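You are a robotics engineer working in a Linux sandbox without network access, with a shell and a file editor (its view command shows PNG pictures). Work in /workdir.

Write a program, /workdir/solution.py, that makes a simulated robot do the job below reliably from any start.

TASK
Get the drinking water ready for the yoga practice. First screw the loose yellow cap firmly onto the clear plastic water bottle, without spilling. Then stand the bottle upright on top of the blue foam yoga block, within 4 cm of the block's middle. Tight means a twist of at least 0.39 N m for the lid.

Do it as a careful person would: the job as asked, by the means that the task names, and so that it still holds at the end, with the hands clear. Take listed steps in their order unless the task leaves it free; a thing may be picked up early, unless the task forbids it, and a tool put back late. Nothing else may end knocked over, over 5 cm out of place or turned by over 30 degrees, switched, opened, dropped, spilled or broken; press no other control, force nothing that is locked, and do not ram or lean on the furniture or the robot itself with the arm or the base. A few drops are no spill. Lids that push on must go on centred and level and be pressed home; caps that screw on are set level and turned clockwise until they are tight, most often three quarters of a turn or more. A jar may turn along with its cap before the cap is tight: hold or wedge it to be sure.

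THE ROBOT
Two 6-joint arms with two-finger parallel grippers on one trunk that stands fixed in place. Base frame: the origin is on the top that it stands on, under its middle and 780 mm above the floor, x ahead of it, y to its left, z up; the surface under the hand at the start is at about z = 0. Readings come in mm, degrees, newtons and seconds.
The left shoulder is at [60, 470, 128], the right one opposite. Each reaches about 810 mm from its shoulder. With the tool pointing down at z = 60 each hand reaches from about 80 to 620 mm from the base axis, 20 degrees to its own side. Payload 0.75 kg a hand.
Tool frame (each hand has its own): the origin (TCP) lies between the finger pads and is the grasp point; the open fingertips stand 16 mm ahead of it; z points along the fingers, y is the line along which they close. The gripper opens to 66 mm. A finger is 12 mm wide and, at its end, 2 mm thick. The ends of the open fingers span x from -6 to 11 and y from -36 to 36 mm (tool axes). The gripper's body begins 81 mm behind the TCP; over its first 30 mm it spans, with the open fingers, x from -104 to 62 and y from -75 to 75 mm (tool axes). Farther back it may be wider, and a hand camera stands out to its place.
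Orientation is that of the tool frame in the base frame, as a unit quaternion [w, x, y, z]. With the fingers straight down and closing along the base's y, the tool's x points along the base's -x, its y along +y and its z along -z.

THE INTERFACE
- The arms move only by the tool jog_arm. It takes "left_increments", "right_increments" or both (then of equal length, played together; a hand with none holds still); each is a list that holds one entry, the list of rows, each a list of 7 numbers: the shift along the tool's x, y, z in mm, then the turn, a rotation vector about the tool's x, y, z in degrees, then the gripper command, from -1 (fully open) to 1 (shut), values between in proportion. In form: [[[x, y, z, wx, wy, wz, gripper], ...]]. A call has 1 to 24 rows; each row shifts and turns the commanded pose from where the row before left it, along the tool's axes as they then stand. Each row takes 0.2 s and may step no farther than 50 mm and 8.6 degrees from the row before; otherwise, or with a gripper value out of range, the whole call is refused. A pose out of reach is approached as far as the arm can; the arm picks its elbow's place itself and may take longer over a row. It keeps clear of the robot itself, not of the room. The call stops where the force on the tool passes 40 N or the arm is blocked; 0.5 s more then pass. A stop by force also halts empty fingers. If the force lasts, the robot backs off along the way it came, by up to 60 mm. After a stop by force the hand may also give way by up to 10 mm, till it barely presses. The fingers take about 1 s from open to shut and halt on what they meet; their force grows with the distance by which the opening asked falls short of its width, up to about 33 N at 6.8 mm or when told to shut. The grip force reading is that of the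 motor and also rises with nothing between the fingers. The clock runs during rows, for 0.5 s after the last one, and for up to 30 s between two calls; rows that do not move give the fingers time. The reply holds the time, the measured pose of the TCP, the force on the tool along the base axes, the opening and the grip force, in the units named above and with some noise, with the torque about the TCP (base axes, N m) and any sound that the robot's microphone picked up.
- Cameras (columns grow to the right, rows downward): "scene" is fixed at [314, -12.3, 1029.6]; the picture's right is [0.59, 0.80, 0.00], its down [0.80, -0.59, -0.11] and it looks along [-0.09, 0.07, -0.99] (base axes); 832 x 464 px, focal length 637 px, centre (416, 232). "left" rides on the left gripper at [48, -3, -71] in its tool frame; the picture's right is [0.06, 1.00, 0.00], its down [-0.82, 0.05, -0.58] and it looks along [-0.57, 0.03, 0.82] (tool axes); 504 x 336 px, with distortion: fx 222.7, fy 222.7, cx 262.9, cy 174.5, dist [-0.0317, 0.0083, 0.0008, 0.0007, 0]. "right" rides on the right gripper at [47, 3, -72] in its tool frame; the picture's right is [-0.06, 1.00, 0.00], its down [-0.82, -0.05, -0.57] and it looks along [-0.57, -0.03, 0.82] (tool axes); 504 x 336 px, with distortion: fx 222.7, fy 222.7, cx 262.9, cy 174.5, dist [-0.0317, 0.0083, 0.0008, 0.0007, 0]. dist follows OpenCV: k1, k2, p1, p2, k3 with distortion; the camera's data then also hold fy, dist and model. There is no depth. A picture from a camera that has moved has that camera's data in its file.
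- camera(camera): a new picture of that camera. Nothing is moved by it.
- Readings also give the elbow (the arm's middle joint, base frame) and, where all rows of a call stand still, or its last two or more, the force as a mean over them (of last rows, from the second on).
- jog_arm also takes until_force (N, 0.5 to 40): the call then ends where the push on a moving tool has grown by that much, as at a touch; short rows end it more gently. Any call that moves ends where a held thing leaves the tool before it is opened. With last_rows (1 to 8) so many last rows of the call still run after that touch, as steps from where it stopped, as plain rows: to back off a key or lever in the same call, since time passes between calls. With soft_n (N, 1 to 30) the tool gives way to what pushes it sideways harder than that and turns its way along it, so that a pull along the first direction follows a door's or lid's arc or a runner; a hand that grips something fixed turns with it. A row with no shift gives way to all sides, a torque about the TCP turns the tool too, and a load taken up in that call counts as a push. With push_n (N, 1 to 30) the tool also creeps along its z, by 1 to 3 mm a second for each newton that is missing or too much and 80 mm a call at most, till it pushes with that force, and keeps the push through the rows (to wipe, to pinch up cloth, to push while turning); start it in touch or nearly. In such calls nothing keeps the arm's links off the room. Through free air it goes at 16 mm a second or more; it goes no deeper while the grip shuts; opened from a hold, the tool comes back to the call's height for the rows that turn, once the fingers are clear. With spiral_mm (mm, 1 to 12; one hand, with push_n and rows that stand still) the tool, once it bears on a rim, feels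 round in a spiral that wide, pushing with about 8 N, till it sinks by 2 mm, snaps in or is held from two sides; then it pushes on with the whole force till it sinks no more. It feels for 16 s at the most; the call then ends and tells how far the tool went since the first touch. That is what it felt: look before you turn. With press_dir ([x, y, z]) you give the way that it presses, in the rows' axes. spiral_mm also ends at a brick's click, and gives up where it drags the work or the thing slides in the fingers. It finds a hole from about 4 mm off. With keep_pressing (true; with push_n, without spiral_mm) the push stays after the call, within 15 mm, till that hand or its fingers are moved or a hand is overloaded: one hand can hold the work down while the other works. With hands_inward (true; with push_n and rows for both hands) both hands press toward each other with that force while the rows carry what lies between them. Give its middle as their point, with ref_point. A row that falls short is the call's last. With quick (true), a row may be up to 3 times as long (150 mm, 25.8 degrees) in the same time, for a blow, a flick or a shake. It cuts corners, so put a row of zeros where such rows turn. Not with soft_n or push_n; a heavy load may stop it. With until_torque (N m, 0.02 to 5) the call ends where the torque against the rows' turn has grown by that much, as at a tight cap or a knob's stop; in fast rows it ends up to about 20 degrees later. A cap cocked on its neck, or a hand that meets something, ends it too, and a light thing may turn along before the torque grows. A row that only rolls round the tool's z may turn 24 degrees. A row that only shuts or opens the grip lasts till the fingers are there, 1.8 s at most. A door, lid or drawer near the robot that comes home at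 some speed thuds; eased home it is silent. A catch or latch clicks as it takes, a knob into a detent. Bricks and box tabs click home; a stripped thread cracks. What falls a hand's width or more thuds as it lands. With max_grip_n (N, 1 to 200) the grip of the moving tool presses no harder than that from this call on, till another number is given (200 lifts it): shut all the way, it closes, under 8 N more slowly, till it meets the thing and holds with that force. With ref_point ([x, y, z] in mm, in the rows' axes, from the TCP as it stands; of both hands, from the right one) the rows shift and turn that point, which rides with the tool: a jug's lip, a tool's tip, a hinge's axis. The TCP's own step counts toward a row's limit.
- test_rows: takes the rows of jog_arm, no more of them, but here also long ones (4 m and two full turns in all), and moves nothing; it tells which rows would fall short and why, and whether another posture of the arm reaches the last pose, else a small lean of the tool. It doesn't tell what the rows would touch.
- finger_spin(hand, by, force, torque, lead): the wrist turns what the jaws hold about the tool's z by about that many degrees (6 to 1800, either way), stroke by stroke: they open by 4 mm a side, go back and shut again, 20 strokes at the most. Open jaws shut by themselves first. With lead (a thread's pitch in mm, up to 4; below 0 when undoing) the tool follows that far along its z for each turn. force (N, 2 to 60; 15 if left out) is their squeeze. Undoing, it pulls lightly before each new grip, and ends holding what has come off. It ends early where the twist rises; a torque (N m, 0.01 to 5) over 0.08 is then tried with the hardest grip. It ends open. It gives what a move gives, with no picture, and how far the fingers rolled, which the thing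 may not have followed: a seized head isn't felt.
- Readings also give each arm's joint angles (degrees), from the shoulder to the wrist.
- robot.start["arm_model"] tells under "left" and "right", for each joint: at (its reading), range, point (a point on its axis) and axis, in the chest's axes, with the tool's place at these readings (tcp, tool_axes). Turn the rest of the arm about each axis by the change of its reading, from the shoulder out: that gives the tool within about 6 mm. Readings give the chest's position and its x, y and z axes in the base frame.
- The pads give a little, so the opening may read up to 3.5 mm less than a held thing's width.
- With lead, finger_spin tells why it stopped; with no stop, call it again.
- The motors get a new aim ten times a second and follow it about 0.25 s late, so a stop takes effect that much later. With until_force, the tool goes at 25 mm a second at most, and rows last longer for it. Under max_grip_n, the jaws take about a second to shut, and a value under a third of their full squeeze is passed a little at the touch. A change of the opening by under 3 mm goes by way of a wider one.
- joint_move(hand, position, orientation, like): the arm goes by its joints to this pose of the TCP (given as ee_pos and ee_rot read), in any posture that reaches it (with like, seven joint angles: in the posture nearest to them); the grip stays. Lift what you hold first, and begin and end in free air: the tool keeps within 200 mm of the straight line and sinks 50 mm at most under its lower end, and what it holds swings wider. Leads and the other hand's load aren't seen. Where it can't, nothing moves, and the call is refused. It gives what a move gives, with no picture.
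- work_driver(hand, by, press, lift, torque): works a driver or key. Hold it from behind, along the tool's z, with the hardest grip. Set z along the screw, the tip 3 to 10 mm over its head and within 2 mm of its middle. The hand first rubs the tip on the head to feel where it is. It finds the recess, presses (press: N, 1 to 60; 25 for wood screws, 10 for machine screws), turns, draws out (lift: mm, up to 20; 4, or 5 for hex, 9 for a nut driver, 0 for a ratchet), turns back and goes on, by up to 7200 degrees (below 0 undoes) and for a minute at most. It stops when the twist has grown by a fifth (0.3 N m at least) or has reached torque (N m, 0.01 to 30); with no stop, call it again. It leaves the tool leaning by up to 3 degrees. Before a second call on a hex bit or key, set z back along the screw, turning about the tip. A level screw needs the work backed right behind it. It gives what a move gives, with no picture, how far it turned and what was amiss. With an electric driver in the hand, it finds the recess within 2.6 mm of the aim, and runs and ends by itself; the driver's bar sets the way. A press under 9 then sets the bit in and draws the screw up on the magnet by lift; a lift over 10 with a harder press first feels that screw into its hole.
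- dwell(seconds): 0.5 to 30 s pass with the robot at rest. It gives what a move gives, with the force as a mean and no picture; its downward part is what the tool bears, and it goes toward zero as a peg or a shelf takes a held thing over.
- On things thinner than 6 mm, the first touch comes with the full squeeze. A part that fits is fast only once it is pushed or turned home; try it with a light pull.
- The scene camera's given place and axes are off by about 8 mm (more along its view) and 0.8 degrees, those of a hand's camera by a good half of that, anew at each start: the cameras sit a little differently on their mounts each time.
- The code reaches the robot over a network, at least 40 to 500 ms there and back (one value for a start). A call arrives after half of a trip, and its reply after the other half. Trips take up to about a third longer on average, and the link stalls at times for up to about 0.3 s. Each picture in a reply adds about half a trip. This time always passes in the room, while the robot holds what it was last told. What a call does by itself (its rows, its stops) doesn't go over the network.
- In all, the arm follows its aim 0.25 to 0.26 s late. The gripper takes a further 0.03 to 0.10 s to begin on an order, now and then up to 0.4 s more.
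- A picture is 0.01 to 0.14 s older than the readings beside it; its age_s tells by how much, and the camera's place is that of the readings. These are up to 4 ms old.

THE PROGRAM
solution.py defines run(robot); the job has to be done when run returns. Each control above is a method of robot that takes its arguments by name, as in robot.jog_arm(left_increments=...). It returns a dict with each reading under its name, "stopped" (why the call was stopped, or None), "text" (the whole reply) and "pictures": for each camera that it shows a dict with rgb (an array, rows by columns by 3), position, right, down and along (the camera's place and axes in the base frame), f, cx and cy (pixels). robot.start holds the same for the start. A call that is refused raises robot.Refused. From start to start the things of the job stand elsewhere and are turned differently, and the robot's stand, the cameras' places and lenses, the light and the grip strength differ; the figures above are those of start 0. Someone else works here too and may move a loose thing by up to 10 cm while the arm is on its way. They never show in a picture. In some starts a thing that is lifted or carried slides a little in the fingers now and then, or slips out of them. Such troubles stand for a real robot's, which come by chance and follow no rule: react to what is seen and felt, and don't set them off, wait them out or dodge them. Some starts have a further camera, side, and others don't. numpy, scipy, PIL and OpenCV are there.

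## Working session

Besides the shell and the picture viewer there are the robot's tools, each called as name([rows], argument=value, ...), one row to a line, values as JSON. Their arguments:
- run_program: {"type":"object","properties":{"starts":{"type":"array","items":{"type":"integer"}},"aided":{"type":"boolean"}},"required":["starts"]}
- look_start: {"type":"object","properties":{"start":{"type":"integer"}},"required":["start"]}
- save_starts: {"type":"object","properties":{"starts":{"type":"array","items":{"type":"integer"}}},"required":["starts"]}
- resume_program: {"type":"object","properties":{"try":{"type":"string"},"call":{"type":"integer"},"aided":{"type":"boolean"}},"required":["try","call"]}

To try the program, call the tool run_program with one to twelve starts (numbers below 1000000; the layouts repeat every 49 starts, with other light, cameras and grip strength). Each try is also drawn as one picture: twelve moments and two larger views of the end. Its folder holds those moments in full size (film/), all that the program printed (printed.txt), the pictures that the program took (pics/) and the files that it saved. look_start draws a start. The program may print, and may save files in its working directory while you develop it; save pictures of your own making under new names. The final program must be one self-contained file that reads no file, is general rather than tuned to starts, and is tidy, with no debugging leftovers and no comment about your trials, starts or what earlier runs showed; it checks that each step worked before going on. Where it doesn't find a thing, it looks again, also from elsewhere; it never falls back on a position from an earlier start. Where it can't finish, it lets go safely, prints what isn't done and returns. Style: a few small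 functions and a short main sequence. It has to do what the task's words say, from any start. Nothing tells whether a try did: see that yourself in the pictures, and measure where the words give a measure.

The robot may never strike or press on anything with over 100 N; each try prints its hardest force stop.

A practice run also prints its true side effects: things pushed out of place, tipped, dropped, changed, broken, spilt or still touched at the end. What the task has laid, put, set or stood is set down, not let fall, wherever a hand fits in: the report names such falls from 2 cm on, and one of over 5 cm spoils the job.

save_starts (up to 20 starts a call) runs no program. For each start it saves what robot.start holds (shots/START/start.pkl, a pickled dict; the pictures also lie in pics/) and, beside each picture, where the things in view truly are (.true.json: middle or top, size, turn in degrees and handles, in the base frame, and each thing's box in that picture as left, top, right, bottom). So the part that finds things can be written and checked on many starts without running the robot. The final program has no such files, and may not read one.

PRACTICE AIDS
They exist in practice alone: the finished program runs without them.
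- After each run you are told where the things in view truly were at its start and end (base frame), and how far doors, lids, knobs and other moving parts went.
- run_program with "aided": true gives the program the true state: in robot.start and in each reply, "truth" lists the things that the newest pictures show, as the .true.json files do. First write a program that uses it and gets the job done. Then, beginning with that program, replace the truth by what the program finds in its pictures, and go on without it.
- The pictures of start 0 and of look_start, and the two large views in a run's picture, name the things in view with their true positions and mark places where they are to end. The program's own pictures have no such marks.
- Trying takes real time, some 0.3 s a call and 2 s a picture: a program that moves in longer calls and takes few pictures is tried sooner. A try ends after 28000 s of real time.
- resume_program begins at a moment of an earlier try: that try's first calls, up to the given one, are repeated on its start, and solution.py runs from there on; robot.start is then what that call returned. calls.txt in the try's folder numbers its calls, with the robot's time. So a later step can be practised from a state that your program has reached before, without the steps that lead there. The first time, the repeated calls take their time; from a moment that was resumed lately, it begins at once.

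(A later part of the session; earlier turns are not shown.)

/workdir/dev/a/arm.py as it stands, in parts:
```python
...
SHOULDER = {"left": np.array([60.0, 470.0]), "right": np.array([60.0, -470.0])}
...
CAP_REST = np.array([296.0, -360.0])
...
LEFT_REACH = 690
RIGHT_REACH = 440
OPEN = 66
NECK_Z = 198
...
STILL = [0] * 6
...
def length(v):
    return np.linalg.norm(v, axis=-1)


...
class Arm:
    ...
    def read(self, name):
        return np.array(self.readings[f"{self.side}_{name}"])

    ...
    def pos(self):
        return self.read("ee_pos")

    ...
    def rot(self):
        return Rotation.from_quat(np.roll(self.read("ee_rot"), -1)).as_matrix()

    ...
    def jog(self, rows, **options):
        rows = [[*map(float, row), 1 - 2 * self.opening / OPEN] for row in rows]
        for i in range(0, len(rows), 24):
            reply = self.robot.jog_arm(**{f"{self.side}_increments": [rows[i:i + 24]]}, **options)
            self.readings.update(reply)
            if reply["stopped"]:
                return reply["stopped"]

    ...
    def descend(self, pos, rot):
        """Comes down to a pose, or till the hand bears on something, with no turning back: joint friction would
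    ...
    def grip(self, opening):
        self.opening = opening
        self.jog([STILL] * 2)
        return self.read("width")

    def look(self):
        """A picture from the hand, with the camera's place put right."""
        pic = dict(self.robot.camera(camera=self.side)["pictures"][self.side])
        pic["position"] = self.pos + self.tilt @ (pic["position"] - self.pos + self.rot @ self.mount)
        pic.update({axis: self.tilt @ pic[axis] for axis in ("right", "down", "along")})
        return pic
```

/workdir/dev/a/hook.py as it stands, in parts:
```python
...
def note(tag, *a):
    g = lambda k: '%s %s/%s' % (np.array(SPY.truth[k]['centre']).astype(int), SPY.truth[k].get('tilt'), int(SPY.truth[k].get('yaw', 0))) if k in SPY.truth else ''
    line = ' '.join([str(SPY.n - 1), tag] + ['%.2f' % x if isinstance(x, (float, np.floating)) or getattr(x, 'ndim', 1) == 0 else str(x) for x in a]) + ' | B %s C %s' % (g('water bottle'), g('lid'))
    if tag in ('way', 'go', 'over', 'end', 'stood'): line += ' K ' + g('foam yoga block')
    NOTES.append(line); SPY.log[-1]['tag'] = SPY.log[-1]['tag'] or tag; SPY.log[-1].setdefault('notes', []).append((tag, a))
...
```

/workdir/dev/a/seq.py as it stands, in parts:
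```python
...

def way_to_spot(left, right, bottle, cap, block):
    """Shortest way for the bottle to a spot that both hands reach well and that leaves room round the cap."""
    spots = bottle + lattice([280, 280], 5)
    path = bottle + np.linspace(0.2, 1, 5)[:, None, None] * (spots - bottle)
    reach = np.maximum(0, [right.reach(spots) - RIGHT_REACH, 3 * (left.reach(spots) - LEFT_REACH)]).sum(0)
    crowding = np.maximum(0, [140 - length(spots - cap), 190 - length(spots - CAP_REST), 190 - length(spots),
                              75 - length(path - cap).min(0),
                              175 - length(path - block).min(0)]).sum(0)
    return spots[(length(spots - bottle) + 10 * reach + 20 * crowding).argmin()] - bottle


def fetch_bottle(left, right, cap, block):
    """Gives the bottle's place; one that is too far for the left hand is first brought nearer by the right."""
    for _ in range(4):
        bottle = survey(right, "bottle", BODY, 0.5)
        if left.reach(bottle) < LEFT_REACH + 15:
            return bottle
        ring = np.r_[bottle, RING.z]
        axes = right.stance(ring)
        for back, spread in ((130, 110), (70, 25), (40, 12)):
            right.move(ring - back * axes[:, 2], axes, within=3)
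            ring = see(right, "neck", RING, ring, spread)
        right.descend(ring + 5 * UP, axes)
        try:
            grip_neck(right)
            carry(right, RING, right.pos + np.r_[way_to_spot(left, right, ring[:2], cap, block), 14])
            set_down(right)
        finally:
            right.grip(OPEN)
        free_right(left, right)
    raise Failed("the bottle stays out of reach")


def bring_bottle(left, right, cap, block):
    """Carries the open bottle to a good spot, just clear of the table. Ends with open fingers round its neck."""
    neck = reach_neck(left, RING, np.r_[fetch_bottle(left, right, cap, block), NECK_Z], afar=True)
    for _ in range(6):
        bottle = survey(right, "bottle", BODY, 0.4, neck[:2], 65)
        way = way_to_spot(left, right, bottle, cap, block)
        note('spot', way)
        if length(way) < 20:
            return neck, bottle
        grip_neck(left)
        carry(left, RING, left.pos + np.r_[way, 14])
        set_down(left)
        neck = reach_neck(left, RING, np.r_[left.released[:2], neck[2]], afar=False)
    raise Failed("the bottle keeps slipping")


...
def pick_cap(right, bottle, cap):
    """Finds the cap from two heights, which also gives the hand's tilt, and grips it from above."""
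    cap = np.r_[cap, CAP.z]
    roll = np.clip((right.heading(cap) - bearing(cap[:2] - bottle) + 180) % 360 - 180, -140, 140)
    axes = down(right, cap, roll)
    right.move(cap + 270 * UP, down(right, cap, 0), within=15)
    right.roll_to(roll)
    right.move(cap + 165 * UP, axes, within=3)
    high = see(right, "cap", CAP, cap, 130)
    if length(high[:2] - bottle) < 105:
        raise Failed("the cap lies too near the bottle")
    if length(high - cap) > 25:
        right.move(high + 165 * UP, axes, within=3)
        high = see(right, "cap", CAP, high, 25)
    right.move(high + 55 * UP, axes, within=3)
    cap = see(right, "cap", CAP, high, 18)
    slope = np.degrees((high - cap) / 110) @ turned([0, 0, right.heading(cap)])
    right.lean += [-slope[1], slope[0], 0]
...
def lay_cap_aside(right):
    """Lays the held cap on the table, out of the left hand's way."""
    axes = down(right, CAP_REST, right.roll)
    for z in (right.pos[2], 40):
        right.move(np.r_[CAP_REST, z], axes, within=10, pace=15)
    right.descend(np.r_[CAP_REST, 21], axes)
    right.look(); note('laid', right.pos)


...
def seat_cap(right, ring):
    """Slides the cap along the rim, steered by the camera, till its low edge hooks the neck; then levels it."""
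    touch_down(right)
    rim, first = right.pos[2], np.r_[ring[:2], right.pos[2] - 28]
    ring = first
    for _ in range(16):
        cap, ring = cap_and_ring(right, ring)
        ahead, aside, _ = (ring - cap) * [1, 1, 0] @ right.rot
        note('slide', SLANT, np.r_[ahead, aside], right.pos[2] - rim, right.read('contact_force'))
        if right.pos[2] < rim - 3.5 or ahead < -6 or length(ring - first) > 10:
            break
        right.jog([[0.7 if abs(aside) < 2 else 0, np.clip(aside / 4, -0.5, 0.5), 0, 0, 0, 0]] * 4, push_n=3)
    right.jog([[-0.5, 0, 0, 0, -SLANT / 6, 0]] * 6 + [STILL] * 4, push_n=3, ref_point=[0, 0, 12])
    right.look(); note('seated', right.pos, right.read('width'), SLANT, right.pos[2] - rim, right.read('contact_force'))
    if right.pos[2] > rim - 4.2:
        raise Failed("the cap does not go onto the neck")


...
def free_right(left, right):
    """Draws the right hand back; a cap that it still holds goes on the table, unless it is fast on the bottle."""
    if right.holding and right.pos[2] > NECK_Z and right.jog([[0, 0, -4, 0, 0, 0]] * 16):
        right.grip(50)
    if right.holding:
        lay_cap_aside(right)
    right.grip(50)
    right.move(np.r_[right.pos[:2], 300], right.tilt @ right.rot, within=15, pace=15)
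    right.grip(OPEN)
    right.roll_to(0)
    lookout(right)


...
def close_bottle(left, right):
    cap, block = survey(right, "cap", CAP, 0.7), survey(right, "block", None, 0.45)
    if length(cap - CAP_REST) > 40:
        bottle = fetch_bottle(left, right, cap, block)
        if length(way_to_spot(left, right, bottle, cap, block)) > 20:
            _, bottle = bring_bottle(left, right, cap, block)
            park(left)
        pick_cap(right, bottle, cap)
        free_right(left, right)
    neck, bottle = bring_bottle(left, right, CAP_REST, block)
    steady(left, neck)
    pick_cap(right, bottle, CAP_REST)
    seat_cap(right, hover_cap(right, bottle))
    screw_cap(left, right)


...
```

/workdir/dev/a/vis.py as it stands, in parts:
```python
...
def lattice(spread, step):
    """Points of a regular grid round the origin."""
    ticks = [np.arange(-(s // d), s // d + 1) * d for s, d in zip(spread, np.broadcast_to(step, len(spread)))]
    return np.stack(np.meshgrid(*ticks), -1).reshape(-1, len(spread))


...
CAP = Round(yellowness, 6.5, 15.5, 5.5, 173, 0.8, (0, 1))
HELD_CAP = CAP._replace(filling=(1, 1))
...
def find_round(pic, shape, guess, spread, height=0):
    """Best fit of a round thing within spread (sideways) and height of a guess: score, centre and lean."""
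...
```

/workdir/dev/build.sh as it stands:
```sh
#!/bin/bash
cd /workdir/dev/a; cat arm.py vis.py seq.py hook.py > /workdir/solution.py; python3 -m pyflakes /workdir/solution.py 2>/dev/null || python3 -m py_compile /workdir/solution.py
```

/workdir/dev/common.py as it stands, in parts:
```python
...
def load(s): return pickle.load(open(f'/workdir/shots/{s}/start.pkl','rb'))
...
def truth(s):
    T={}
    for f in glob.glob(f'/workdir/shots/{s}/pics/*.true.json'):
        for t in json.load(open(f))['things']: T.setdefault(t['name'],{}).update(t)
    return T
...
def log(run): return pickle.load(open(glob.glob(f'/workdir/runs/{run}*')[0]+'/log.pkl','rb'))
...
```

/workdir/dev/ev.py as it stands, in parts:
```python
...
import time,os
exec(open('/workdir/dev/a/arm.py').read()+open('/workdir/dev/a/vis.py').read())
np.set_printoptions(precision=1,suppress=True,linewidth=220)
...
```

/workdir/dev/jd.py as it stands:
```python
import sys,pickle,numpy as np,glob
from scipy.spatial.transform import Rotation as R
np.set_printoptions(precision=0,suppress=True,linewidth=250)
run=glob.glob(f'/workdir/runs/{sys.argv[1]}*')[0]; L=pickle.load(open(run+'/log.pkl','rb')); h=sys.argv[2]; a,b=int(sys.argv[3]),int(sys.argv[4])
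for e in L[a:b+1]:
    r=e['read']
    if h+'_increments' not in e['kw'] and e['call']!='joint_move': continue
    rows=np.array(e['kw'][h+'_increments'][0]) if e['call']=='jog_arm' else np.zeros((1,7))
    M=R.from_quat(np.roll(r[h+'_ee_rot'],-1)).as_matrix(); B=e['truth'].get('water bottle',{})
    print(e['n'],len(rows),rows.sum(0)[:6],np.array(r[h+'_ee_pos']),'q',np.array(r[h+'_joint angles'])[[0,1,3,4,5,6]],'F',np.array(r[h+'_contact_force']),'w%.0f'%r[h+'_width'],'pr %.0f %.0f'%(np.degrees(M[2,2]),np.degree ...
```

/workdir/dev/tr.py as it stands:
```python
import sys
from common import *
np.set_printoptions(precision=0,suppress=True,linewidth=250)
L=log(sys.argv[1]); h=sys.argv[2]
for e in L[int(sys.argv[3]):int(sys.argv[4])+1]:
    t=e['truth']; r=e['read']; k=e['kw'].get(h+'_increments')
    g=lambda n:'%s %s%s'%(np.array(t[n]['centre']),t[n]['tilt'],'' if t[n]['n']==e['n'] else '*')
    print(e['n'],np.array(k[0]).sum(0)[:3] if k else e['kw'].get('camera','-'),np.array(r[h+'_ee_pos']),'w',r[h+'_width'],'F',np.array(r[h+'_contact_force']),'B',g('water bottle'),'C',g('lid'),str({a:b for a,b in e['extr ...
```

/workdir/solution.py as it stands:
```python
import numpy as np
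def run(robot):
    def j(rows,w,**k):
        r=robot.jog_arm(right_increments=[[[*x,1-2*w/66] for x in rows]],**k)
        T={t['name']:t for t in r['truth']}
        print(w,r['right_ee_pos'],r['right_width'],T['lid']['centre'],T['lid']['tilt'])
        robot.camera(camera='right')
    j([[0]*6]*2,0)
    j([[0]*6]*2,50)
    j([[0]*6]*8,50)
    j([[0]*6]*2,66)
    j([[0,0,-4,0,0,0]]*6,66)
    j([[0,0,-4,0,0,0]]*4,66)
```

View /workdir/dev/m.png

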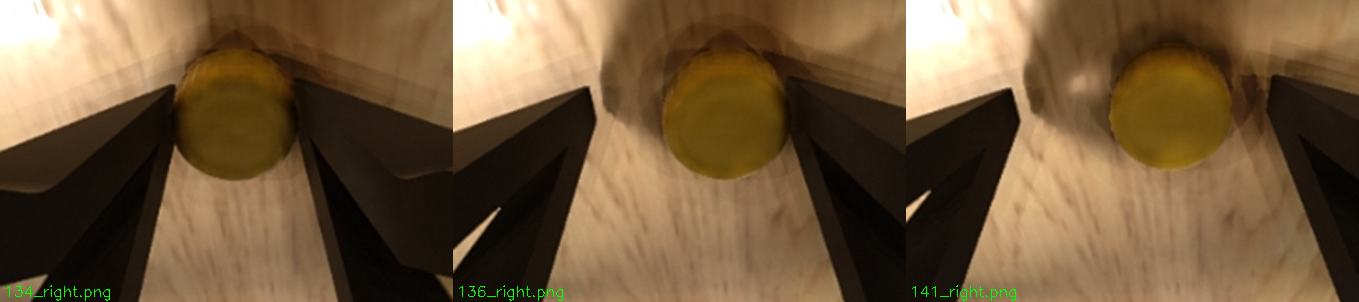

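```bash
cd /workdir/dev; python3 tr.py 026_start25 right 111 116; echo; python3 tr.py 032_start32 right 168 172; echo; grep -v " ring \|survey" ../runs/032_start33/notes.txt | awk 'NR<=12 || NR%14==0 || !/ height/' | cut -c1-135 | head -70
```

```text
111 [0. 0. 0.] [ 282. -143.   16.] w 30.3 F [-8. -9.  7.] B [186. -45. 107.] 0 C [ 279. -151.    7.] 0 
112 [ -2.   0. -24.] [ 282. -147.   24.] w 30.3 F [ 0. -3. -8.] B [186. -45. 107.] 0 C [ 278. -155.   14.] 1 
113 [  2.   3. -17.] [ 280. -143.   41.] w 31.5 F [ 1.  0. -8.] B [186. -45. 107.] 0 C [ 277. -151.   32.] 2 
114 [-199.  -70.   25.] [ 296. -352.   43.] w 29.9 F [ 9.  6. -2.] B [186. -45. 107.] 0 C [ 290. -354.   33.] 1 
115 [-7. -1.  8.] [ 297. -361.   37.] w 29.9 F [ 9.  6. -2.] B [186. -45. 107.] 0 C [ 291. -363.   26.] 2 
116 [ 1. -2.  7.] [ 297. -361.   35.] w 29.9 F [ 1. -0.  4.] B [186. -45. 107.] 0 C [ 291. -364.   24.] 3 

168 [0. 0. 0.] [ 318. -364.   17.] w 49.8 F [-1.  0. 14.] B [232. -68. 107.] 0 C [ 319. -363.    7.] 180 
169 [0. 0. 0.] [ 318. -364.   17.] w 50.0 F [ 0. -0.  9.] B [232. -68. 107.] 0 C [ 319. -363.    7.] 180 
170 [0. 0. 0.] [ 315. -366.   16.] w 36.6 F [-1. -0. -1.] B [232. -68. 107.] 0* C [ 319. -363.    7.] 180* {'stopped': 'stopped in row 1 (right hand): the force on the tool passed its limit at 40 N
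171 [  3.   5. -23.] [ 314. -364.   33.] w 30.7 F [  2.  -1. -10.] B [232. -68. 107.] 0 C [ 313. -363.   23.] 180 
172 [ 1.  5. -7.] [ 317. -361.   40.] w 30.7 F [ 3.  0. -8.] B [232. -68. 107.] 0 C [ 316. -360.   30.] 179 

21 spot [-210.  -50.] | B [380  23 107] 0/-74 C [ 230 -150    7] 0/-90
23 height 3.50 0.82 [365.1   8.7 184.5] 26.50 0.40 | B [378  22 107] 1/-73 C [ 230 -150    7] 0/-90
25 height 3.50 0.78 [365.9   7.2 184.4] 26.50 -6.10 | B [379  21 107] 1/-74 C [ 230 -150    7] 0/-90
27 height 3.50 0.79 [366.    7.5 184.5] 26.40 -11.50 | B [379  21 107] 1/-74 C [ 230 -150    7] 0/-90
29 height 3.00 0.64 [364.7   6.5 187. ] 24.70 -11.00 | B [376  19 107] 1/-74 C [ 230 -150    7] 0/-90
31 height 2.50 0.61 [363.4   5.8 193.8] 24.10 -15.60 | B [373  16 112] 3/-73 C [ 230 -150    7] 0/-90
33 height 1.00 0.63 [359.    3.8 201.7] 24.30 -12.10 | B [369  13 120] 4/-73 C [ 230 -150    7] 0/-90
35 height 2.00 0.68 [350.4   1.3 201.9] 24.30 -12.40 | B [360  10 120] 4/-74 C [ 230 -150    7] 0/-90
37 height 1.00 0.72 [336.3  -2.  196.6] 24.30 -10.30 | B [346   7 115] 3/-75 C [ 230 -150    7] 0/-90
39 height 0.50 0.67 [321.9  -6.1 198.2] 24.30 -10.80 | B [333   3 116] 3/-77 C [ 230 -150    7] 0/-90
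41 height 1.50 0.69 [302.5  -9.  198.8] 24.30 -11.00 | B [313  -1 117] 3/-79 C [ 230 -150    7] 0/-90
43 height 0.50 0.66 [283.1 -13.1 201. ] 24.30 -12.10 | B [294  -6 119] 3/-81 C [ 230 -150    7] 0/-90
47 height 3.00 0.71 [243.4 -21.1 197.2] 24.30 -11.70 | B [254 -15 116] 3/-85 C [ 230 -150    7] 0/-90
65 down [154.9 -41.  189.4] 10.00 | B [167 -37 107] 3/-95 C [ 230 -150    7] 0/-90
84 spot [ -70. -110.] | B [164 -41 107] 0/-95 C [ 230 -150    7] 0/-90
98 height 1.50 0.52 [132.4 -67.7 206.7] 25.00 -2.50 | B [148 -66 126] 3/-101 C [ 230 -150    7] 0/-90
117 down [  80.5 -156.1  188. ] 9.00 | B [  96 -157  108] 3/-107 C [ 230 -150    7] 0/-90
136 spot [0. 0.] | B [  97 -162  107] 0/-107 C [ 230 -150    7] 0/-90
144 cap 1.00 [ 241.6 -163.6    6.5] [ 247.  -159.   170.6] | B [  97 -162  107] 0/-107 C [ 230 -150    7] 0/-90
146 cap 1.00 [ 234.9 -157.2    6.5] [ 241.4 -163.1   63.4] | B [  97 -162  107] 0/-107 C [ 230 -150    7] 0/-90
146 lean [ 4.7 -1.2  0. ] | B [  97 -162  107] 0/-107 C [ 230 -150    7] 0/-90
152 cap 1.00 [ 233.2 -153.1    6.5] [ 237.7 -156.2   40.1] | B [  97 -162  107] 0/-107 C [ 230 -150    7] 0/-90
157 touch [ 234.7 -152.9   17.4] [-0.2  1.  13.7] | B [  97 -162  107] 0/-107 C [ 230 -150    7] 0/-90
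160 capgrip [ 233.7 -152.7   40.7] 30.40 | B [  97 -162  107] 0/-107 C [ 228 -150   31] 1/-90
167 laid [ 295.4 -359.6   21.1] | B [  97 -162  107] 0/-107 C [ 293 -357   11] 1/-132
   ! 178 jog_arm {'left hand out of reach, approached as far as the arm can': "row 3 (row 3: the arm would meet the robot's body; short
   ! 179 jog_arm {'left hand out of reach, approached as far as the arm can': "row 1 (row 1: the arm would meet the robot's body; short
   ! 180 jog_arm {'left hand out of reach, approached as far as the arm can': "row 1 (row 1: the arm would meet the robot's body; short
   ! 181 jog_arm {'left hand out of reach, approached as far as the arm can': "row 1 (row 1: the arm would meet the robot's body; short
   ! 182 jog_arm {'left hand out of reach, approached as far as the arm can': "row 1 (row 1: the arm would meet the robot's body; short
   ! 183 jog_arm {'left hand out of reach, approached as far as the arm can': "row 1 (row 1: the arm would meet the robot's body; short
   ! 184 jog_arm {'left hand out of reach, approached as far as the arm can': "row 1 (row 1: the arm would meet the robot's body; short
   ! 186 jog_arm {'left hand out of reach, approached as far as the arm can': "row 1 (row 1: the arm would meet the robot's body; short
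   ! 187 jog_arm {'left hand out of reach, approached as far as the arm can': "row 1 (row 1: the arm would meet the robot's body; short
   ! 188 jog_arm {'left hand out of reach, approached as far as the arm can': "row 1 (row 1: the arm would meet the robot's body; short
   ! 189 jog_arm {'left hand out of reach, approached as far as the arm can': "row 1 (row 1: the arm would meet the robot's body; short
   ! 190 jog_arm {'left hand out of reach, approached as far as the arm can': "row 1 (row 1: the arm would meet the robot's body; short
   ! 191 jog_arm {'left hand out of reach, approached as far as the arm can': "row 1 (row 1: the arm would meet the robot's body; short
   ! 192 jog_arm {'left hand out of reach, approached as far as the arm can': "row 1 (row 1: the arm would meet the robot's body; short
   ! 194 jog_arm {'left hand out of reach, approached as far as the arm can': "row 1 (row 1: the arm would meet the robot's body; short
   ! 195 jog_arm {'left hand out of reach, approached as far as the arm can': "row 1 (row 1: the arm would meet the robot's body; short
   ! 196 jog_arm {'left hand out of reach, approached as far as the arm can': "row 1 (row 1: the arm would meet the robot's body; short
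   ! 197 jog_arm {'left hand out of reach, approached as far as the arm can': "row 1 (row 1: the arm would meet the robot's body; short
   ! 198 jog_arm {'left hand out of reach, approached as far as the arm can': "row 1 (row 1: the arm would meet the robot's body; short
   ! 199 jog_arm {'left hand out of reach, approached as far as the arm can': "row 1 (row 1: the arm would meet the robot's body; short
   ! 200 jog_arm {'left hand out of reach, approached as far as the arm can': "row 1 (row 1: the arm would meet the robot's body; short
   ! 202 jog_arm {'left hand out of reach, approached as far as the arm can': "row 1 (row 1: the arm would meet the robot's body; short
   ! 203 jog_arm {'left hand out of reach, approached as far as the arm can': "row 1 (row 1: the arm would meet the robot's body; short
   ! 204 jog_arm {'left hand out of reach, approached as far as the arm can': "row 1 (row 1: the arm would meet the robot's body; short
   ! 205 jog_arm {'left hand out of reach, approached as far as the arm can': "row 1 (row 1: the arm would meet the robot's body; short
   ! 206 jog_arm {'left hand out of reach, approached as far as the arm can': "row 1 (row 1: the arm would meet the robot's body; short
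   ! 207 jog_arm {'left hand out of reach, approached as far as the arm can': "row 1 (row 1: the arm would meet the robot's body; short
   ! 208 jog_arm {'left hand out of reach, approached as far as the arm can': "row 1 (row 1: the arm would meet the robot's body; short
210 spot [0. 0.] | B [  97 -162  107] 0/-107 C [ 292 -360    7] 0/-132
   ! 211 jog_arm {'left hand out of reach, approached as far as the arm can': "row 1 (row 1: the arm would meet the robot's body; short
   ! 212 jog_arm {'left hand out of reach, approached as far as the arm can': "row 1 (row 1: the arm would meet the robot's body; short
   ! 213 jog_arm {'left hand out of reach, approached as far as the arm can': "row 1 (row 1: the arm would meet the robot's body; short
   ! 214 jog_arm {'left hand out of reach, approached as far as the arm can': "row 1 (row 1: the arm would meet the robot's body; short
   ! 215 jog_arm {'left hand out of reach, approached as far as the arm can': "row 1 (row 1: the arm would meet the robot's body; short
   ! 216 jog_arm {'left hand out of reach, approached as far as the arm can': "row 1 (row 1: the arm would meet the robot's body; short
   ! 217 jog_arm {'left hand out of reach, approached as far as the arm can': "row 1 (row 1: the arm would meet the robot's body; short
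   ! 218 jog_arm {'left hand out of reach, approached as far as the arm can': "row 1 (row 1: the arm would meet the robot's body; short
   ! 219 jog_arm {'left hand out of reach, approached as far as the arm can': "row 1 (row 1: the arm would meet the robot's body; short
   ! 220 jog_arm {'left hand out of reach, approached as far as the arm can': "row 1 (row 1: the arm would meet the robot's body; short
   ! 221 jog_arm {'left hand out of reach, approached as far as the arm can': "row 1 (row 1: the arm would meet the robot's body; short
   ! 222 jog_arm {'left hand out of reach, approached as far as the arm can': "row 1 (row 1: the arm would meet the robot's body; short
   ! 223 jog_arm {'left hand out of reach, approached as far as the arm can': "row 1 (row 1: the arm would meet the robot's body; short
   ! 224 jog_arm {'left hand out of reach, approached as far as the arm can': "row 1 (row 1: the arm would meet the robot's body; short
   ! 225 jog_arm {'left hand out of reach, approached as far as the arm can': "row 1 (row 1: the arm would meet the robot's body; short
   ! 226 jog_arm {'left hand out of reach, approached as far as the arm can': "row 1 (row 1: the arm would meet the robot's body; short
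```

```bash
cd /workdir/dev; python3 - <<'E'
p='a/arm.py'; s=open(p).read()
s=s.replace('''        self.opening = opening
        self.jog([STILL] * 2)
''','''        self.opening = opening
        if self.jog([STILL] * 2):
            self.jog([STILL] * 2)
''')
open(p,'w').write(s)
p='a/seq.py'; s=open(p).read()
a=s.index("def way_to_spot"); b=s.index("def fetch_bottle")
s=s[:a]+'''def way_to_spot(left, right, bottle, cap, block):
    """Shortest way for the bottle to a spot that both hands reach well, with room round it; zero if it gains little."""
    ways = lattice([280, 280], 5)
    spots, path = bottle + ways, bottle + np.linspace(0.2, 1, 5)[:, None, None] * ways
    reach = np.maximum(0, [right.reach(spots) - RIGHT_REACH, 3 * (left.reach(spots) - LEFT_REACH)]).sum(0)
    crowding = np.maximum(0, [150 - length(spots - cap), 190 - length(spots - CAP_REST), 175 - spots[:, 0],
                              75 - length(path - cap).min(0), 175 - length(path - block).min(0)]).sum(0)
    cost = length(ways) + 10 * reach + 20 * crowding
    return ways[np.where(ways.any(1), cost, cost - 250).argmin()]


'''+s[b:]
s=s.replace("        if length(way) < 20:\n            return neck, bottle","        if not way.any():\n            return neck, bottle")
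s=s.replace("if length(way_to_spot(left, right, bottle, cap, block)) > 20:","if length(cap - bottle) < 130:")
s=s.replace("if length(high[:2] - bottle) < 105:","if length(high[:2] - bottle) < 90:")
s=s.replace('''    """Lays the held cap on the table, out of the left hand's way."""''','''    """Lays the held cap on the table, out of the left hand's way, and works it off a finger that it clings to."""''')
s=s.replace('''    right.descend(np.r_[CAP_REST, 21], axes)
    right.look(); note('laid', right.pos)
''','''    right.descend(np.r_[CAP_REST, 19], axes)
    right.look(); note('laid', right.pos)
    for _ in range(5):
        right.grip(46)
        right.grip(OPEN)
        cap = find_round(right.look(), HELD_CAP, np.r_[right.pos[:2], CAP.z], 25)[1]
        note('free', (cap - right.pos) @ right.rot)
        if abs((cap - right.pos) @ right.rot[:, 1]) < 13:
            return
''')
s=s.replace('''    if right.holding and right.pos[2] > NECK_Z and right.jog([[0, 0, -4, 0, 0, 0]] * 16):
        right.grip(50)
    if right.holding:
        lay_cap_aside(right)
    right.grip(50)
''','''    fast = right.holding and right.pos[2] > NECK_Z and right.jog([[0, 0, -4, 0, 0, 0]] * 16)
    if right.holding and not fast:
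        lay_cap_aside(right)
    right.grip(max(right.opening, 50))
''')
s=s.replace("right.pos[2] > rim - 4.2","right.pos[2] > rim - 3.8")
open(p,'w').write(s)
E
./build.sh; cat > t23.py <<'E'
import sys,glob,pickle,numpy as np
for path in sorted([r for i in sys.argv[1].split(',') for r in glob.glob(f'/workdir/runs/{i}_*')]):
    try: L=pickle.load(open(path+'/log.pkl','rb'))
    except: continue
    for k in ('water bottle','lid','foam yoga block'):
        last=None
        for e in L:
            t=e['truth'].get(k)
            if not t or t['n']!=e['n']: continue
            c=np.array(t['centre']); far=all(np.linalg.norm((c-e['read'][h+'_ee_pos'])[:2])>45 or e['read'][h+'_width']>60 for h in('left','right'))
            if last is not None and far and last[1] and np.linalg.norm((c-last[0])[:2])>15: print(path.split('/')[-1],k,last[2],e['n'],last[0],c)
            last=c,far,e['n']
E
python3 t23.py 021,022,023,024,025,026,031,032 | head -20
python3 - <<'E'
import sys; sys.path.insert(0,'/workdir'); sys.path.insert(0,'/workdir/dev')
import solution as S, numpy as np
from common import truth
class A(S.Arm):
    def __init__(s,side): s.shoulder=S.SHOULDER[side]
l,r=A('left'),A('right'); o=[]
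for s in range(40):
    T=truth(s)
    if 'lid' not in T: continue
    b,c,k=(np.array(T[n]['centre'][:2]) for n in('water bottle','lid','foam yoga block')); t=f'{s}:{b.astype(int)}'
    if l.reach(b)>705 or S.length(b-c)<130: b=b+S.way_to_spot(l,r,b,c,k); t+=f'>{b.astype(int)}d{int(S.length(b-c))}'
    w=S.way_to_spot(l,r,b,S.CAP_REST,k); b=b+w
    o.append(t+(f'>>{b.astype(int)}' if w.any() else '')+f'R{int(r.reach(b))}')
print('; '.join(o))
E
```

```text
022_start11 water bottle 391 392 [ 366. -365.   86.] [ 404. -406.   31.]
022_start11 lid 391 392 [ 450. -372.  147.] [ 508. -417.   30.]
022_start13 lid 460 461 [ 412. -384.   16.] [ 426. -414.   16.]
023_start12 lid 367 368 [ 127. -108.   95.] [ 100. -148.   50.]
023_start12 lid 368 369 [ 100. -148.   50.] [ 140. -379.   16.]
023_start12 lid 369 370 [ 140. -379.   16.] [ 127. -426.   16.]
026_start20 water bottle 275 276 [372. 141. 183.] [385. 151. 183.]
026_start20 water bottle 332 333 [378. 142. 183.] [365. 152. 185.]
026_start20 water bottle 333 334 [365. 152. 185.] [380. 146. 183.]
026_start20 water bottle 379 380 [378. 142. 183.] [364. 148. 185.]
026_start20 water bottle 426 427 [376. 142. 183.] [389. 150. 183.]
026_start20 lid 275 276 [370. 139. 287.] [386. 153. 286.]
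026_start20 lid 332 333 [375. 139. 287.] [350. 159. 287.]
026_start20 lid 333 334 [350. 159. 287.] [378. 148. 287.]
026_start20 lid 379 380 [376. 139. 287.] [350. 149. 287.]
026_start20 lid 380 381 [350. 149. 287.] [371. 154. 287.]
026_start20 lid 426 427 [374. 138. 287.] [390. 150. 286.]
0:[303 -24]>[173 -44]d150R440; 1:[319   6]>>[269 -84]R438; 2:[307 -80]>[ 382 -140]d152R461; 3:[224  -5]>>[204 -55]R439; 4:[228   7]>>[213 -58]R439; 5:[398  22]>>[ 308 -108]R438; 6:[326   3]>>[276 -87]R439; 7:[282 -18]>>[257 -78]R438; 8:[269  -6]>>[234 -66]R439; 10:[433  32]>>[ 323 -118]R439; 11:[374 -52]>>[ 329 -122]R439; 12:[297 -26]>>[272 -86]R438; 13:[411 -73]>>[ 346 -138]R438; 14:[233 -32]>>[223 -62]R439; 15:[353 -55]>>[ 313 -110]R440; 16:[303 -22]>>[273 -87]R438; 17:[ 386 -212]>[256 -52]d149R461; 18:[425 -65]>>[ 350 -140]R439; 19:[ 270 -116]>[220 -61]d151R439; 20:[ 163 -142]>[ 178 -107]d152R381; 21:[187 -36]R452; 22:[169 -74]>[174 -39]d124R445; 23:[329 -76]>>[ 314 -111]R439; 24:[333 -91]>[ 378 -141]d148R457; 25:[453 -96]>>[ 358 -146]R440; 26:[387  -8]>>[ 317 -113]R439; 27:[416 -19]>>[ 331 -124]R439; 28:[339  -1]>>[274 -86]R439; 29:[469  17]>>[ 354 -143]R439; 30:[381 -30]>>[ 326 -120]R439; 31:[444 -63]>>[ 359 -148]R439; 32:[ 409 -106]>>[ 359 -151]R437; 33:[380  23]>>[ 300 -102]R439; 34:[354 -75]>[174 -45]d149R440; 35:[190 -90]>[175 -60]d150R425; 36:[356 -84]>>[ 331 -124]R439; 37:[477 -52]>>[ 357 -147]R438; 38:[ 369 -266]>[ 379 -141]d147R458; 39:[ 356 -103]>>[ 336 -128]R439
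```

```bash
cd /workdir/dev; sed -i 's/if length(cap - bottle) < 130:/if length(cap - bottle) < 120:/' a/seq.py; ./build.sh
```

```text
(no output)
```

run_program(starts=[32,33,69,71,49,83,66,68,1087,2011], aided=true)

```text
start 32: the program ran to its end; ended at 293 s after 308 calls; force stops 0; side effects: none; picture: runs/034_start32/film.png
truly, at the start (base frame, mm): water bottle middle [409.0, -106.0, 107.0], turned -56.0 degrees; foam yoga block middle [217.0, 171.0, 38.0], turned 95.0 degrees; lid middle [280.0, -200.0, 7.0], turned -90.0 degrees; hand towel middle [541.0, 520.0, 3.0]
truly, at the end (base frame, mm): water bottle middle [222.0, 176.0, 183.0], turned -90.0 degrees; foam yoga block middle [217.0, 171.0, 38.0], turned 95.0 degrees; lid middle [222.0, 176.0, 286.0], turned -102.0 degrees; hand towel middle [541.0, 520.0, 3.0]

start 33: the program ran to its end; ended at 327 s after 309 calls; force stops 0; side effects: none; picture: runs/034_start33/film.png
truly, at the start (base frame, mm): water bottle middle [380.0, 23.0, 107.0], turned -74.0 degrees; foam yoga block middle [111.0, 199.0, 38.0], turned 27.0 degrees; lid middle [230.0, -150.0, 7.0], turned -90.0 degrees
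truly, at the end (base frame, mm): water bottle middle [105.0, 187.0, 183.0], turned -144.0 degrees; foam yoga block middle [111.0, 199.0, 38.0], turned 27.0 degrees; hand towel middle [491.0, 570.0, 3.0]

start 69: the program ran to its end; ended at 286 s after 300 calls; force stops 0; side effects: none; picture: runs/034_start69/film.png
truly, at the start (base frame, mm): water bottle middle [163.0, -142.0, 107.0], turned -162.0 degrees; foam yoga block middle [359.0, 126.0, 38.0], turned 166.0 degrees; lid middle [230.0, -250.0, 7.0], turned -90.0 degrees; hand towel middle [491.0, 470.0, 3.0]
truly, at the end (base frame, mm): water bottle middle [351.0, 120.0, 183.0], turned -135.0 degrees; foam yoga block middle [359.0, 126.0, 38.0], turned 166.0 degrees; hand towel middle [491.0, 470.0, 3.0]; lid middle [351.0, 120.0, 286.0], turned -66.0 degrees

start 71: the program ran to its end; ended at 577 s after 544 calls; force stops 5, the hardest at 40 N; side effects: none; picture: runs/034_start71/film.png
truly, at the start (base frame, mm): water bottle middle [169.0, -74.0, 107.0], turned 37.0 degrees; foam yoga block middle [285.0, 98.0, 38.0], turned -162.0 degrees; lid middle [230.0, -150.0, 7.0], turned -90.0 degrees; hand towel middle [491.0, 570.0, 3.0]; flaxseed eye pillow middle [226.0, -525.0, 12.0]; cork yoga block middle [420.0, -550.0, 38.0], turned -2.0 degrees
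truly, at the end (base frame, mm): water bottle middle [339.0, -223.0, 107.0], turned 46.0 degrees; foam yoga block middle [285.0, 98.0, 38.0], turned -162.0 degrees; lid middle [339.0, -223.0, 210.0], turned -82.0 degrees; hand towel middle [491.0, 570.0, 3.0]
stand_on_block: stopped in row 2 (left hand): the force on the tool passed its limit at 40 N (the readings are from after the stop); the commanded pose is now the measured one
stand_on_block: stopped in row 2 (left hand): the force on the tool passed its limit at 40 N (the readings are from after the stop); the commanded pose is now the measured one
stand_on_block: stopped in row 2 (left hand): the force on the tool passed its limit at 40 N (the readings are from after the stop); the commanded pose is now the measured one
stand_on_block: stopped in row 2 (left hand): the force on the tool passed its limit at 40 N (the readings are from after the stop); the commanded pose is now the measured one
stand_on_block: stopped in row 2 (left hand): the force on the tool passed its limit at 40 N (the readings are from after the stop); the commanded pose is now the measured one
Not done: the closed bottle does not stand in the middle of the block.

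start 49: the program ran to its end; ended at 311 s after 321 calls; force stops 0; side effects: none; picture: runs/034_start49/film.png
truly, at the start (base frame, mm): water bottle middle [303.0, -24.0, 107.0], turned 123.0 degrees; foam yoga block middle [409.0, 196.0, 38.0], turned -72.0 degrees; lid middle [280.0, -150.0, 7.0], turned -90.0 degrees
truly, at the end (base frame, mm): water bottle middle [421.0, 197.0, 183.0], turned 143.0 degrees; foam yoga block middle [409.0, 196.0, 38.0], turned -72.0 degrees; lid middle [421.0, 197.0, 286.0], turned -63.0 degrees; hand towel middle [541.0, 570.0, 3.0]

start 83: the program ran to its end; ended at 353 s after 379 calls; force stops 0; side effects: none; picture: runs/034_start83/film.png
truly, at the start (base frame, mm): water bottle middle [354.0, -75.0, 107.0], turned -79.0 degrees; foam yoga block middle [236.0, 215.0, 38.0], turned 69.0 degrees; lid middle [280.0, -150.0, 7.0], turned -90.0 degrees
truly, at the end (base frame, mm): water bottle middle [234.0, 216.0, 183.0], turned -110.0 degrees; foam yoga block middle [236.0, 215.0, 38.0], turned 69.0 degrees; lid middle [234.0, 216.0, 286.0], turned -176.0 degrees; hand towel middle [541.0, 570.0, 3.0]

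start 66: the program ran to its end; ended at 582 s after 477 calls; force stops 0; side effects: none; picture: runs/034_start66/film.png
truly, at the start (base frame, mm): water bottle middle [386.0, -212.0, 107.0], turned 35.0 degrees; foam yoga block middle [447.0, 173.0, 38.0], turned -6.0 degrees; lid middle [280.0, -200.0, 7.0], turned -90.0 degrees; hand towel middle [541.0, 520.0, 3.0]
truly, at the end (base frame, mm): water bottle middle [448.0, 173.0, 183.0], turned 61.0 degrees; foam yoga block middle [447.0, 173.0, 38.0], turned -6.0 degrees; lid middle [448.0, 173.0, 286.0], turned -41.0 degrees; hand towel middle [541.0, 520.0, 3.0]

start 68: the program ran to its end; ended at 485 s after 333 calls; force stops 0; side effects: none; picture: runs/034_start68/film.png
truly, at the start (base frame, mm): water bottle middle [270.0, -116.0, 107.0], turned -80.0 degrees; foam yoga block middle [273.0, 192.0, 38.0], turned 94.0 degrees; lid middle [280.0, -200.0, 7.0], turned -90.0 degrees; hand towel middle [541.0, 520.0, 3.0]
truly, at the end (base frame, mm): water bottle middle [266.0, 189.0, 183.0], turned -92.0 degrees; foam yoga block middle [273.0, 192.0, 38.0], turned 94.0 degrees; lid middle [266.0, 189.0, 286.0], turned -99.0 degrees; hand towel middle [541.0, 520.0, 3.0]

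start 1087: the program ran to its end; ended at 401 s after 337 calls; force stops 0; side effects: none; picture: runs/034_start1087/film.png
truly, at the start (base frame, mm): water bottle middle [349.0, 117.0, 107.0], turned -50.0 degrees; foam yoga block middle [398.0, 272.0, 38.0], turned -4.0 degrees; flaxseed eye pillow middle [276.0, -525.0, 12.0]; cork yoga block middle [470.0, -550.0, 38.0], turned -2.0 degrees
truly, at the end (base frame, mm): water bottle middle [399.0, 263.0, 183.0], turned -47.0 degrees; foam yoga block middle [398.0, 272.0, 38.0], turned -5.0 degrees; lid middle [399.0, 263.0, 286.0], turned -55.0 degrees; hand towel middle [541.0, 570.0, 3.0]

start 2011: the program ran to its end; ended at 390 s after 416 calls; force stops 0; side effects: none; picture: runs/034_start2011/film.png
truly, at the start (base frame, mm): water bottle middle [307.0, -80.0, 107.0], turned 121.0 degrees; foam yoga block middle [249.0, 262.0, 38.0], turned 104.0 degrees; lid middle [230.0, -150.0, 7.0], turned -90.0 degrees
truly, at the end (base frame, mm): water bottle middle [251.0, 262.0, 183.0], turned 102.0 degrees; foam yoga block middle [249.0, 262.0, 38.0], turned 104.0 degrees; lid middle [251.0, 262.0, 286.0], turned -102.0 degrees; hand towel middle [491.0, 570.0, 3.0]
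```

```bash
cd /workdir/dev; export OMP_NUM_THREADS=1; python3 summ.py 034 | cut -c1-260; grep -v " height\| ring \| pair\| turn\| slide\| cap 0\| head" ../runs/034_start71/notes.txt | cut -c1-150 | head -34; grep -h " free " ../runs/034_*/notes.txt | cut -d'|' -f1 | tr '\n' ' '
```

```text
034_start32 off 7 z 183 cap 103 maxtilt 2 twist 0.65@272 free 0.01 n8 | ring 0.87 head 0.90 cap 0.71 neck 0.99 ht 0.79 views 6,6 held 2 slides 4 end [ 0. -5.] 309 
034_start33 off 13 z 183 cap 103 maxtilt 3 twist 0.57@275 free 0.08 n9 | ring 0.87 head 0.92 cap 0.52 neck 0.87 ht 0.63 views 6,6 held 2 slides 5 end [11. 12.] 310 
034_start49 off 12 z 183 cap 103 maxtilt 3 twist 0.60@275 free 0.03 n9 | ring 0.86 head 0.82 cap 0.65 neck 0.94 ht 0.65 views 6,6 held 4 slides 5 end [-9.  3.] 322 
034_start66 off 1 z 183 cap 103 maxtilt 9 twist 0.61@263 free 0.08 n5 | ring 0.89 head 0.98 cap 0.64 neck 0.81 ht 0.73 views 8,10 held 2 slides 5 end [-7. -3.] 478 
034_start68 off 8 z 183 cap 103 maxtilt 2 twist 0.65@260 free 0.11 n5 | ring 0.87 head 0.89 cap 0.75 neck 0.84 ht 0.71 views 8,7 held 1 slides 4 SLIP[(154, 'r')] end [15.  6.] 334 
034_start69 off 10 z 183 cap 103 maxtilt 2 twist 0.62@271 free 0.10 n7 | ring 0.76 head 0.78 cap 0.56 neck 0.75 ht 0.86 views 5,7 held 6 slides 6 end [9. 7.] 301 
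034_start71 off 326 z 107 cap 103 maxtilt 5 twist 0.49@273 free 0.01 n9 | ring 0.87 head 0.95 cap 0.59 neck 0.94 ht 0.57 views 9,15 held 6 slides 6 545 [(312, 'stopped in row 2 (left hand): the force '), (366, 'stopped in row 2 (left hand): the force '), (416,
034_start83 off 2 z 183 cap 103 maxtilt 4 twist 0.60@334 free 0.06 n4 | ring 0.85 head 0.79 cap 0.68 neck 0.95 ht 0.67 views 8,9 held 4 slides 6 end [ 5. -0.] 380 
034_start1087 off 9 z 183 cap 103 maxtilt 3 twist 0.63@266 free 0.03 n6 | ring 0.84 head 0.90 cap 0.70 neck 0.92 ht 0.59 views 7,9 held 7 slides 4 end [-3. 13.] 338 
034_start2011 off 2 z 183 cap 103 maxtilt 4 twist 0.60@257 free 0.00 n5 | ring 0.89 head 0.94 cap 0.69 neck 0.87 ht 0.59 views 10,6 held 3 slides 4 end [-3.  3.] 417 
4 survey block 0.88 [280. 110.] | B [169 -74 107] 0/37 C [ 230 -150    7] 0/-90
5 survey bottle 0.96 [164.2 -60.3  75. ] | B [169 -74 107] 0/37 C [ 230 -150    7] 0/-90
6 survey bottle 0.96 [164.2 -60.2  75. ] | B [169 -74 107] 0/37 C [ 230 -150    7] 0/-90
20 survey bottle 0.91 [163.1 -60.4  75. ] | B [169 -74 107] 0/37 C [ 230 -150    7] 0/-90
20 spot [200 -10] | B [169 -74 107] 0/37 C [ 230 -150    7] 0/-90
61 down [359.  -84.9 195.2] 9.40 | B [367 -86 108] 4/55 C [ 230 -150    7] 0/-90
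80 survey bottle 0.57 [355.6 -79.4  75. ] | B [366 -93 107] 0/55 C [ 230 -150    7] 0/-90
80 spot [ 20 -65] | B [366 -93 107] 0/55 C [ 230 -150    7] 0/-90
113 down [ 375.8 -160.5  195.1] 9.70 | B [ 382 -162  108] 3/54 C [ 230 -150    7] 0/-90
131 survey bottle 0.65 [ 372.1 -153.9   75. ] | B [ 380 -167  107] 0/54 C [ 230 -150    7] 0/-90
131 spot [0 0] | B [ 380 -167  107] 0/54 C [ 230 -150    7] 0/-90
141 lean [-3.9 -2.2  0. ] | B [ 380 -167  107] 0/54 C [ 230 -150    7] 0/-90
152 touch [ 231.6 -157.    17. ] [-0.2 -1.8 12.4] | B [ 380 -167  107] 0/54 C [ 230 -150    7] 0/-90
155 capgrip [ 234.2 -157.4   39.3] 30.40 | B [ 380 -167  107] 0/54 C [ 233 -150   29] 1/-89
162 laid [ 296.2 -359.9   18.9] | B [ 380 -167  107] 0/54 C [ 297 -357    8] 1/-120
165 free [ 3.9 -1.3 10.8] | B [ 380 -167  107] 0/54 C [ 297 -358    7] 0/-119
171 survey bottle 0.75 [ 370. -154.   75.] | B [ 380 -167  107] 0/54 C [ 297 -358    7] 0/-119
187 survey bottle 0.64 [ 370.8 -152.4   75. ] | B [ 380 -167  107] 0/54 C [ 297 -358    7] 0/-119
187 spot [0 0] | B [ 380 -167  107] 0/54 C [ 297 -358    7] 0/-119
196 steady [ 371.2 -170.8  151.7] 52.50 [-2.9  5.6 10.5] | B [ 380 -167  107] 0/54 C [ 297 -358    7] 0/-119
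202 lean [-3.4 -2.2  0. ] | B [ 380 -168  107] 0/54 C [ 297 -358    7] 0/-119
212 touch [ 297.1 -362.4   17.4] [-0.8 -0.5 10.4] | B [ 380 -168  107] 0/54 C [ 297 -358    7] 0/-119
215 capgrip [ 297.1 -360.    40.7] 30.10 | B [ 380 -168  107] 0/54 C [ 298 -357   30] 0/-120
220 neck 0.94 [ 381.1 -173.9  201. ] [ 346.3 -157.9  280.1] | B [ 380 -168  107] 0/54 C [ 349 -151  271] 3/-176
246 seated [ 378.5 -174.1  222.9] 30.80 5 -5.40 [-11.7  -8.7   6.7] | B [ 381 -168  107] 0/53 C [ 381 -168  213] 0/-175
276 down [ 371.2 -171.9  152. ] 9.90 | B [ 379 -168  107] 0/50 C [ 379 -168  210] 0/-78
282 way 0.71 [ 353.9 -141.7  287. ] 0.88 [280. 110.] | B [ 379 -168  107] 0/50 C [ 379 -168  210] 0/-78 K [285  98  38] 0/-162
282 way 0.99 [ 371.6 -155.7  211. ] 0.88 [280. 110.] | B [ 379 -168  107] 0/50 C [ 379 -168  210] 0/-78 K [285  98  38] 0/-162
294 way 0.99 [ 370.1 -155.4  211. ] 0.37 [278.7 108.7] | B [ 379 -168  107] 0/50 C [ 379 -168  210] 0/-78 K [285  98  38] 0/-162
294 go [-91.5 264.1] | B [ 379 -168  107] 0/50 C [ 379 -168  210] 0/-78 K [285  98  38] 0/-162
   ! 312 jog_arm stopped in row 2 (left hand): the force on the tool passed its limit at 40 N (the readings are from after the stop); the commanded po
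312 FAILED stopped in row 2 (left hand): the force on the tool passed its limit at 40 N (the readings are from after the stop); the commanded pose is 
323 down [ 368.4 -172.   194.9] 7.90 | B [ 375 -173  108] 3/50 C [ 378 -168  211] 3/-78
329 way 0.73 [ 346.9 -151.   287. ] 0.88 [280. 110.] | B [ 372 -178  107] 0/50 C [ 372 -178  210] 0/-78 K [285  98  38] 0/-162
38 free [ 3.6  2.  12.1]  137 free [ 1.  -1.9 11.6]  35 free [ 2.3  6.9 12.1]  35 free [ 2.5 -2.4 12.1]  36 free [ 1.7 -3.7 13.3]  88 free [ 2.1  0.8 11.6]  94 free [ 2.8 -5.1 12.1]  39 free [ 2.2  5.2 13. ]  165 free [ 3.9 -1.3 10.8]  102 free [-0.7  2.1 12.1]  
```

```bash
cd /workdir/dev; python3 jd.py 034_start71 left 294 323 | cut -c1-150; cat > t24.py <<'E'
import sys,glob,pickle,numpy as np
for path in sorted([r for i in sys.argv[1].split(',') for r in glob.glob(f'/workdir/runs/{i}_*')]):
    try: L=pickle.load(open(path+'/log.pkl','rb'))
    except: continue
    best={}
    for e in L:
        if 'left_increments' not in e['kw']: continue
        r=e['read']; reach=np.hypot(*(np.array(r['left_ee_pos'][:2])-[60,470])); f=np.linalg.norm(r['left_contact_force'])
        k=int(reach//40*40)
        if k>=560: best[k]=max(best.get(k,0),int(f))
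    print(path.split('/')[-1].replace('start',''),' '.join(f'{k}:{v}' for k,v in sorted(best.items())),end=' | ')
E
python3 t24.py 026,031,032,034
```

```text
296 2 [-10.   0.  -0.  -0.  -0.  -0.] [ 371. -171.  192.] q [ 64.  40.  74.   0. -24.  -2.] F [-1.  3. -2.] w26 pr -0 2 Bt 0 
298 2 [-10.   0.  -0.  -0.  -0.  -0.] [ 371. -170.  191.] q [ 64.  40.  74.   0. -23.  -2.] F [ 0.  2. -5.] w26 pr -1 2 Bt 0 
300 2 [-10.   0.  -0.  -0.  -1.  -0.] [ 371. -170.  192.] q [ 64.  40.  74.   0. -23.  -3.] F [ 7. -8. -5.] w26 pr -1 2 Bt 0 
302 2 [-10.   0.  -0.   0.  -1.  -0.] [ 370. -171.  192.] q [ 64.  40.  74.  -0. -23.  -2.] F [ 2. -2. -9.] w26 pr -1 2 Bt 1 
304 2 [-10.   0.  -0.  -0.  -1.   0.] [ 370. -171.  196.] q [ 64.  40.  74.   0. -23.  -2.] F [ -0.   3. -11.] w25 pr -1 2 Bt 4 
306 2 [-10.   0.  -0.   0.  -1.   0.] [ 370. -172.  198.] q [ 64.  40.  74.   1. -23.  -3.] F [  3.  -3. -14.] w25 pr -0 2 Bt 3 
308 2 [-8.  0. -0.  0. -0.  0.] [ 368. -173.  199.] q [ 64.  40.  74.  -1. -23.  -2.] F [  2.  -6. -16.] w25 pr -0 3 Bt 3 
310 1 [-6.  0. -0. -0. -0. -0.] [ 369. -174.  202.] q [ 64.  40.  73.  -1. -22.  -1.] F [  1.  -6. -18.] w25 pr -0 2 Bt 4 
312 2 [-3.  1. -7. -0. -0.  0.] [ 369. -171.  195.] q [ 64.  40.  74.  -0. -23.  -2.] F [-8. 17. -4.] w25 pr -1 2 Bt 3 the force on the tool passed it
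318 2 [ 7. -0.  0. -0. -1. -0.] [ 370. -172.  197.] q [ 64.  40.  74.  -0. -24.  -2.] F [ 2. -3.  3.] w25 pr 0 2 Bt 3 
319 2 [ 7. -0. -1.  0.  0. -0.] [ 369. -172.  195.] q [ 64.  41.  74.  -0. -26.  -2.] F [ 2. -6.  4.] w25 pr 1 2 Bt 4 
320 2 [ 7. -0. -1.  0.  1.  0.] [ 369. -172.  195.] q [ 64.  41.  74.  -0. -26.  -2.] F [ 4. -7.  4.] w25 pr 1 2 Bt 3 
321 2 [ 7.  0. -0.  0.  1. -0.] [ 369. -172.  195.] q [ 64.  41.  74.  -0. -26.  -2.] F [ 3. -8.  6.] w25 pr 1 3 Bt 3 
322 2 [ 7.  0. -0. -0.  1. -0.] [ 368. -172.  195.] q [ 64.  40.  74.  -0. -25.  -2.] F [ 1. -6.  8.] w25 pr 1 2 Bt 3 
026_17 560:21 | 026_20 560:20 600:19 | 026_25 560:21 600:22 640:24 680:25 | 026_38 560:20 600:22 640:24 680:26 | 031_23 560:19 600:21 | 031_24 560:21 600:23 640:26 680:28 | 031_26 560:21 | 031_27 560:21 600:15 | 031_28 560:20 | 031_29 560:21 600:14 | 031_30 560:19 | 031_31 560:20 600:23 640:24 | 032_32 560:22 600:24 640:26 | 032_33 560:21 600:22 640:13 | 032_34 560:21 600:23 640:8 | 032_35 560:21 | 032_36 560:17 600:19 640:22 680:22 | 032_37 560:21 600:22 640:23 | 032_39 560:22 600:24 640:20 | 032_69  | 034_1087 560:21 600:17 | 034_2011 560:20 600:21 640:24 680:26 | 034_32 560:21 600:23 640:26 680:16 | 034_33 560:20 600:21 | 034_49 560:21 600:13 | 034_66 560:22 600:23 640:27 680:29 | 034_68 560:20 600:22 | 034_69 560:19 600:20 | 034_71 560:17 600:18 640:21 680:23 720:24 | 034_83 560:20 600:22 | 
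```

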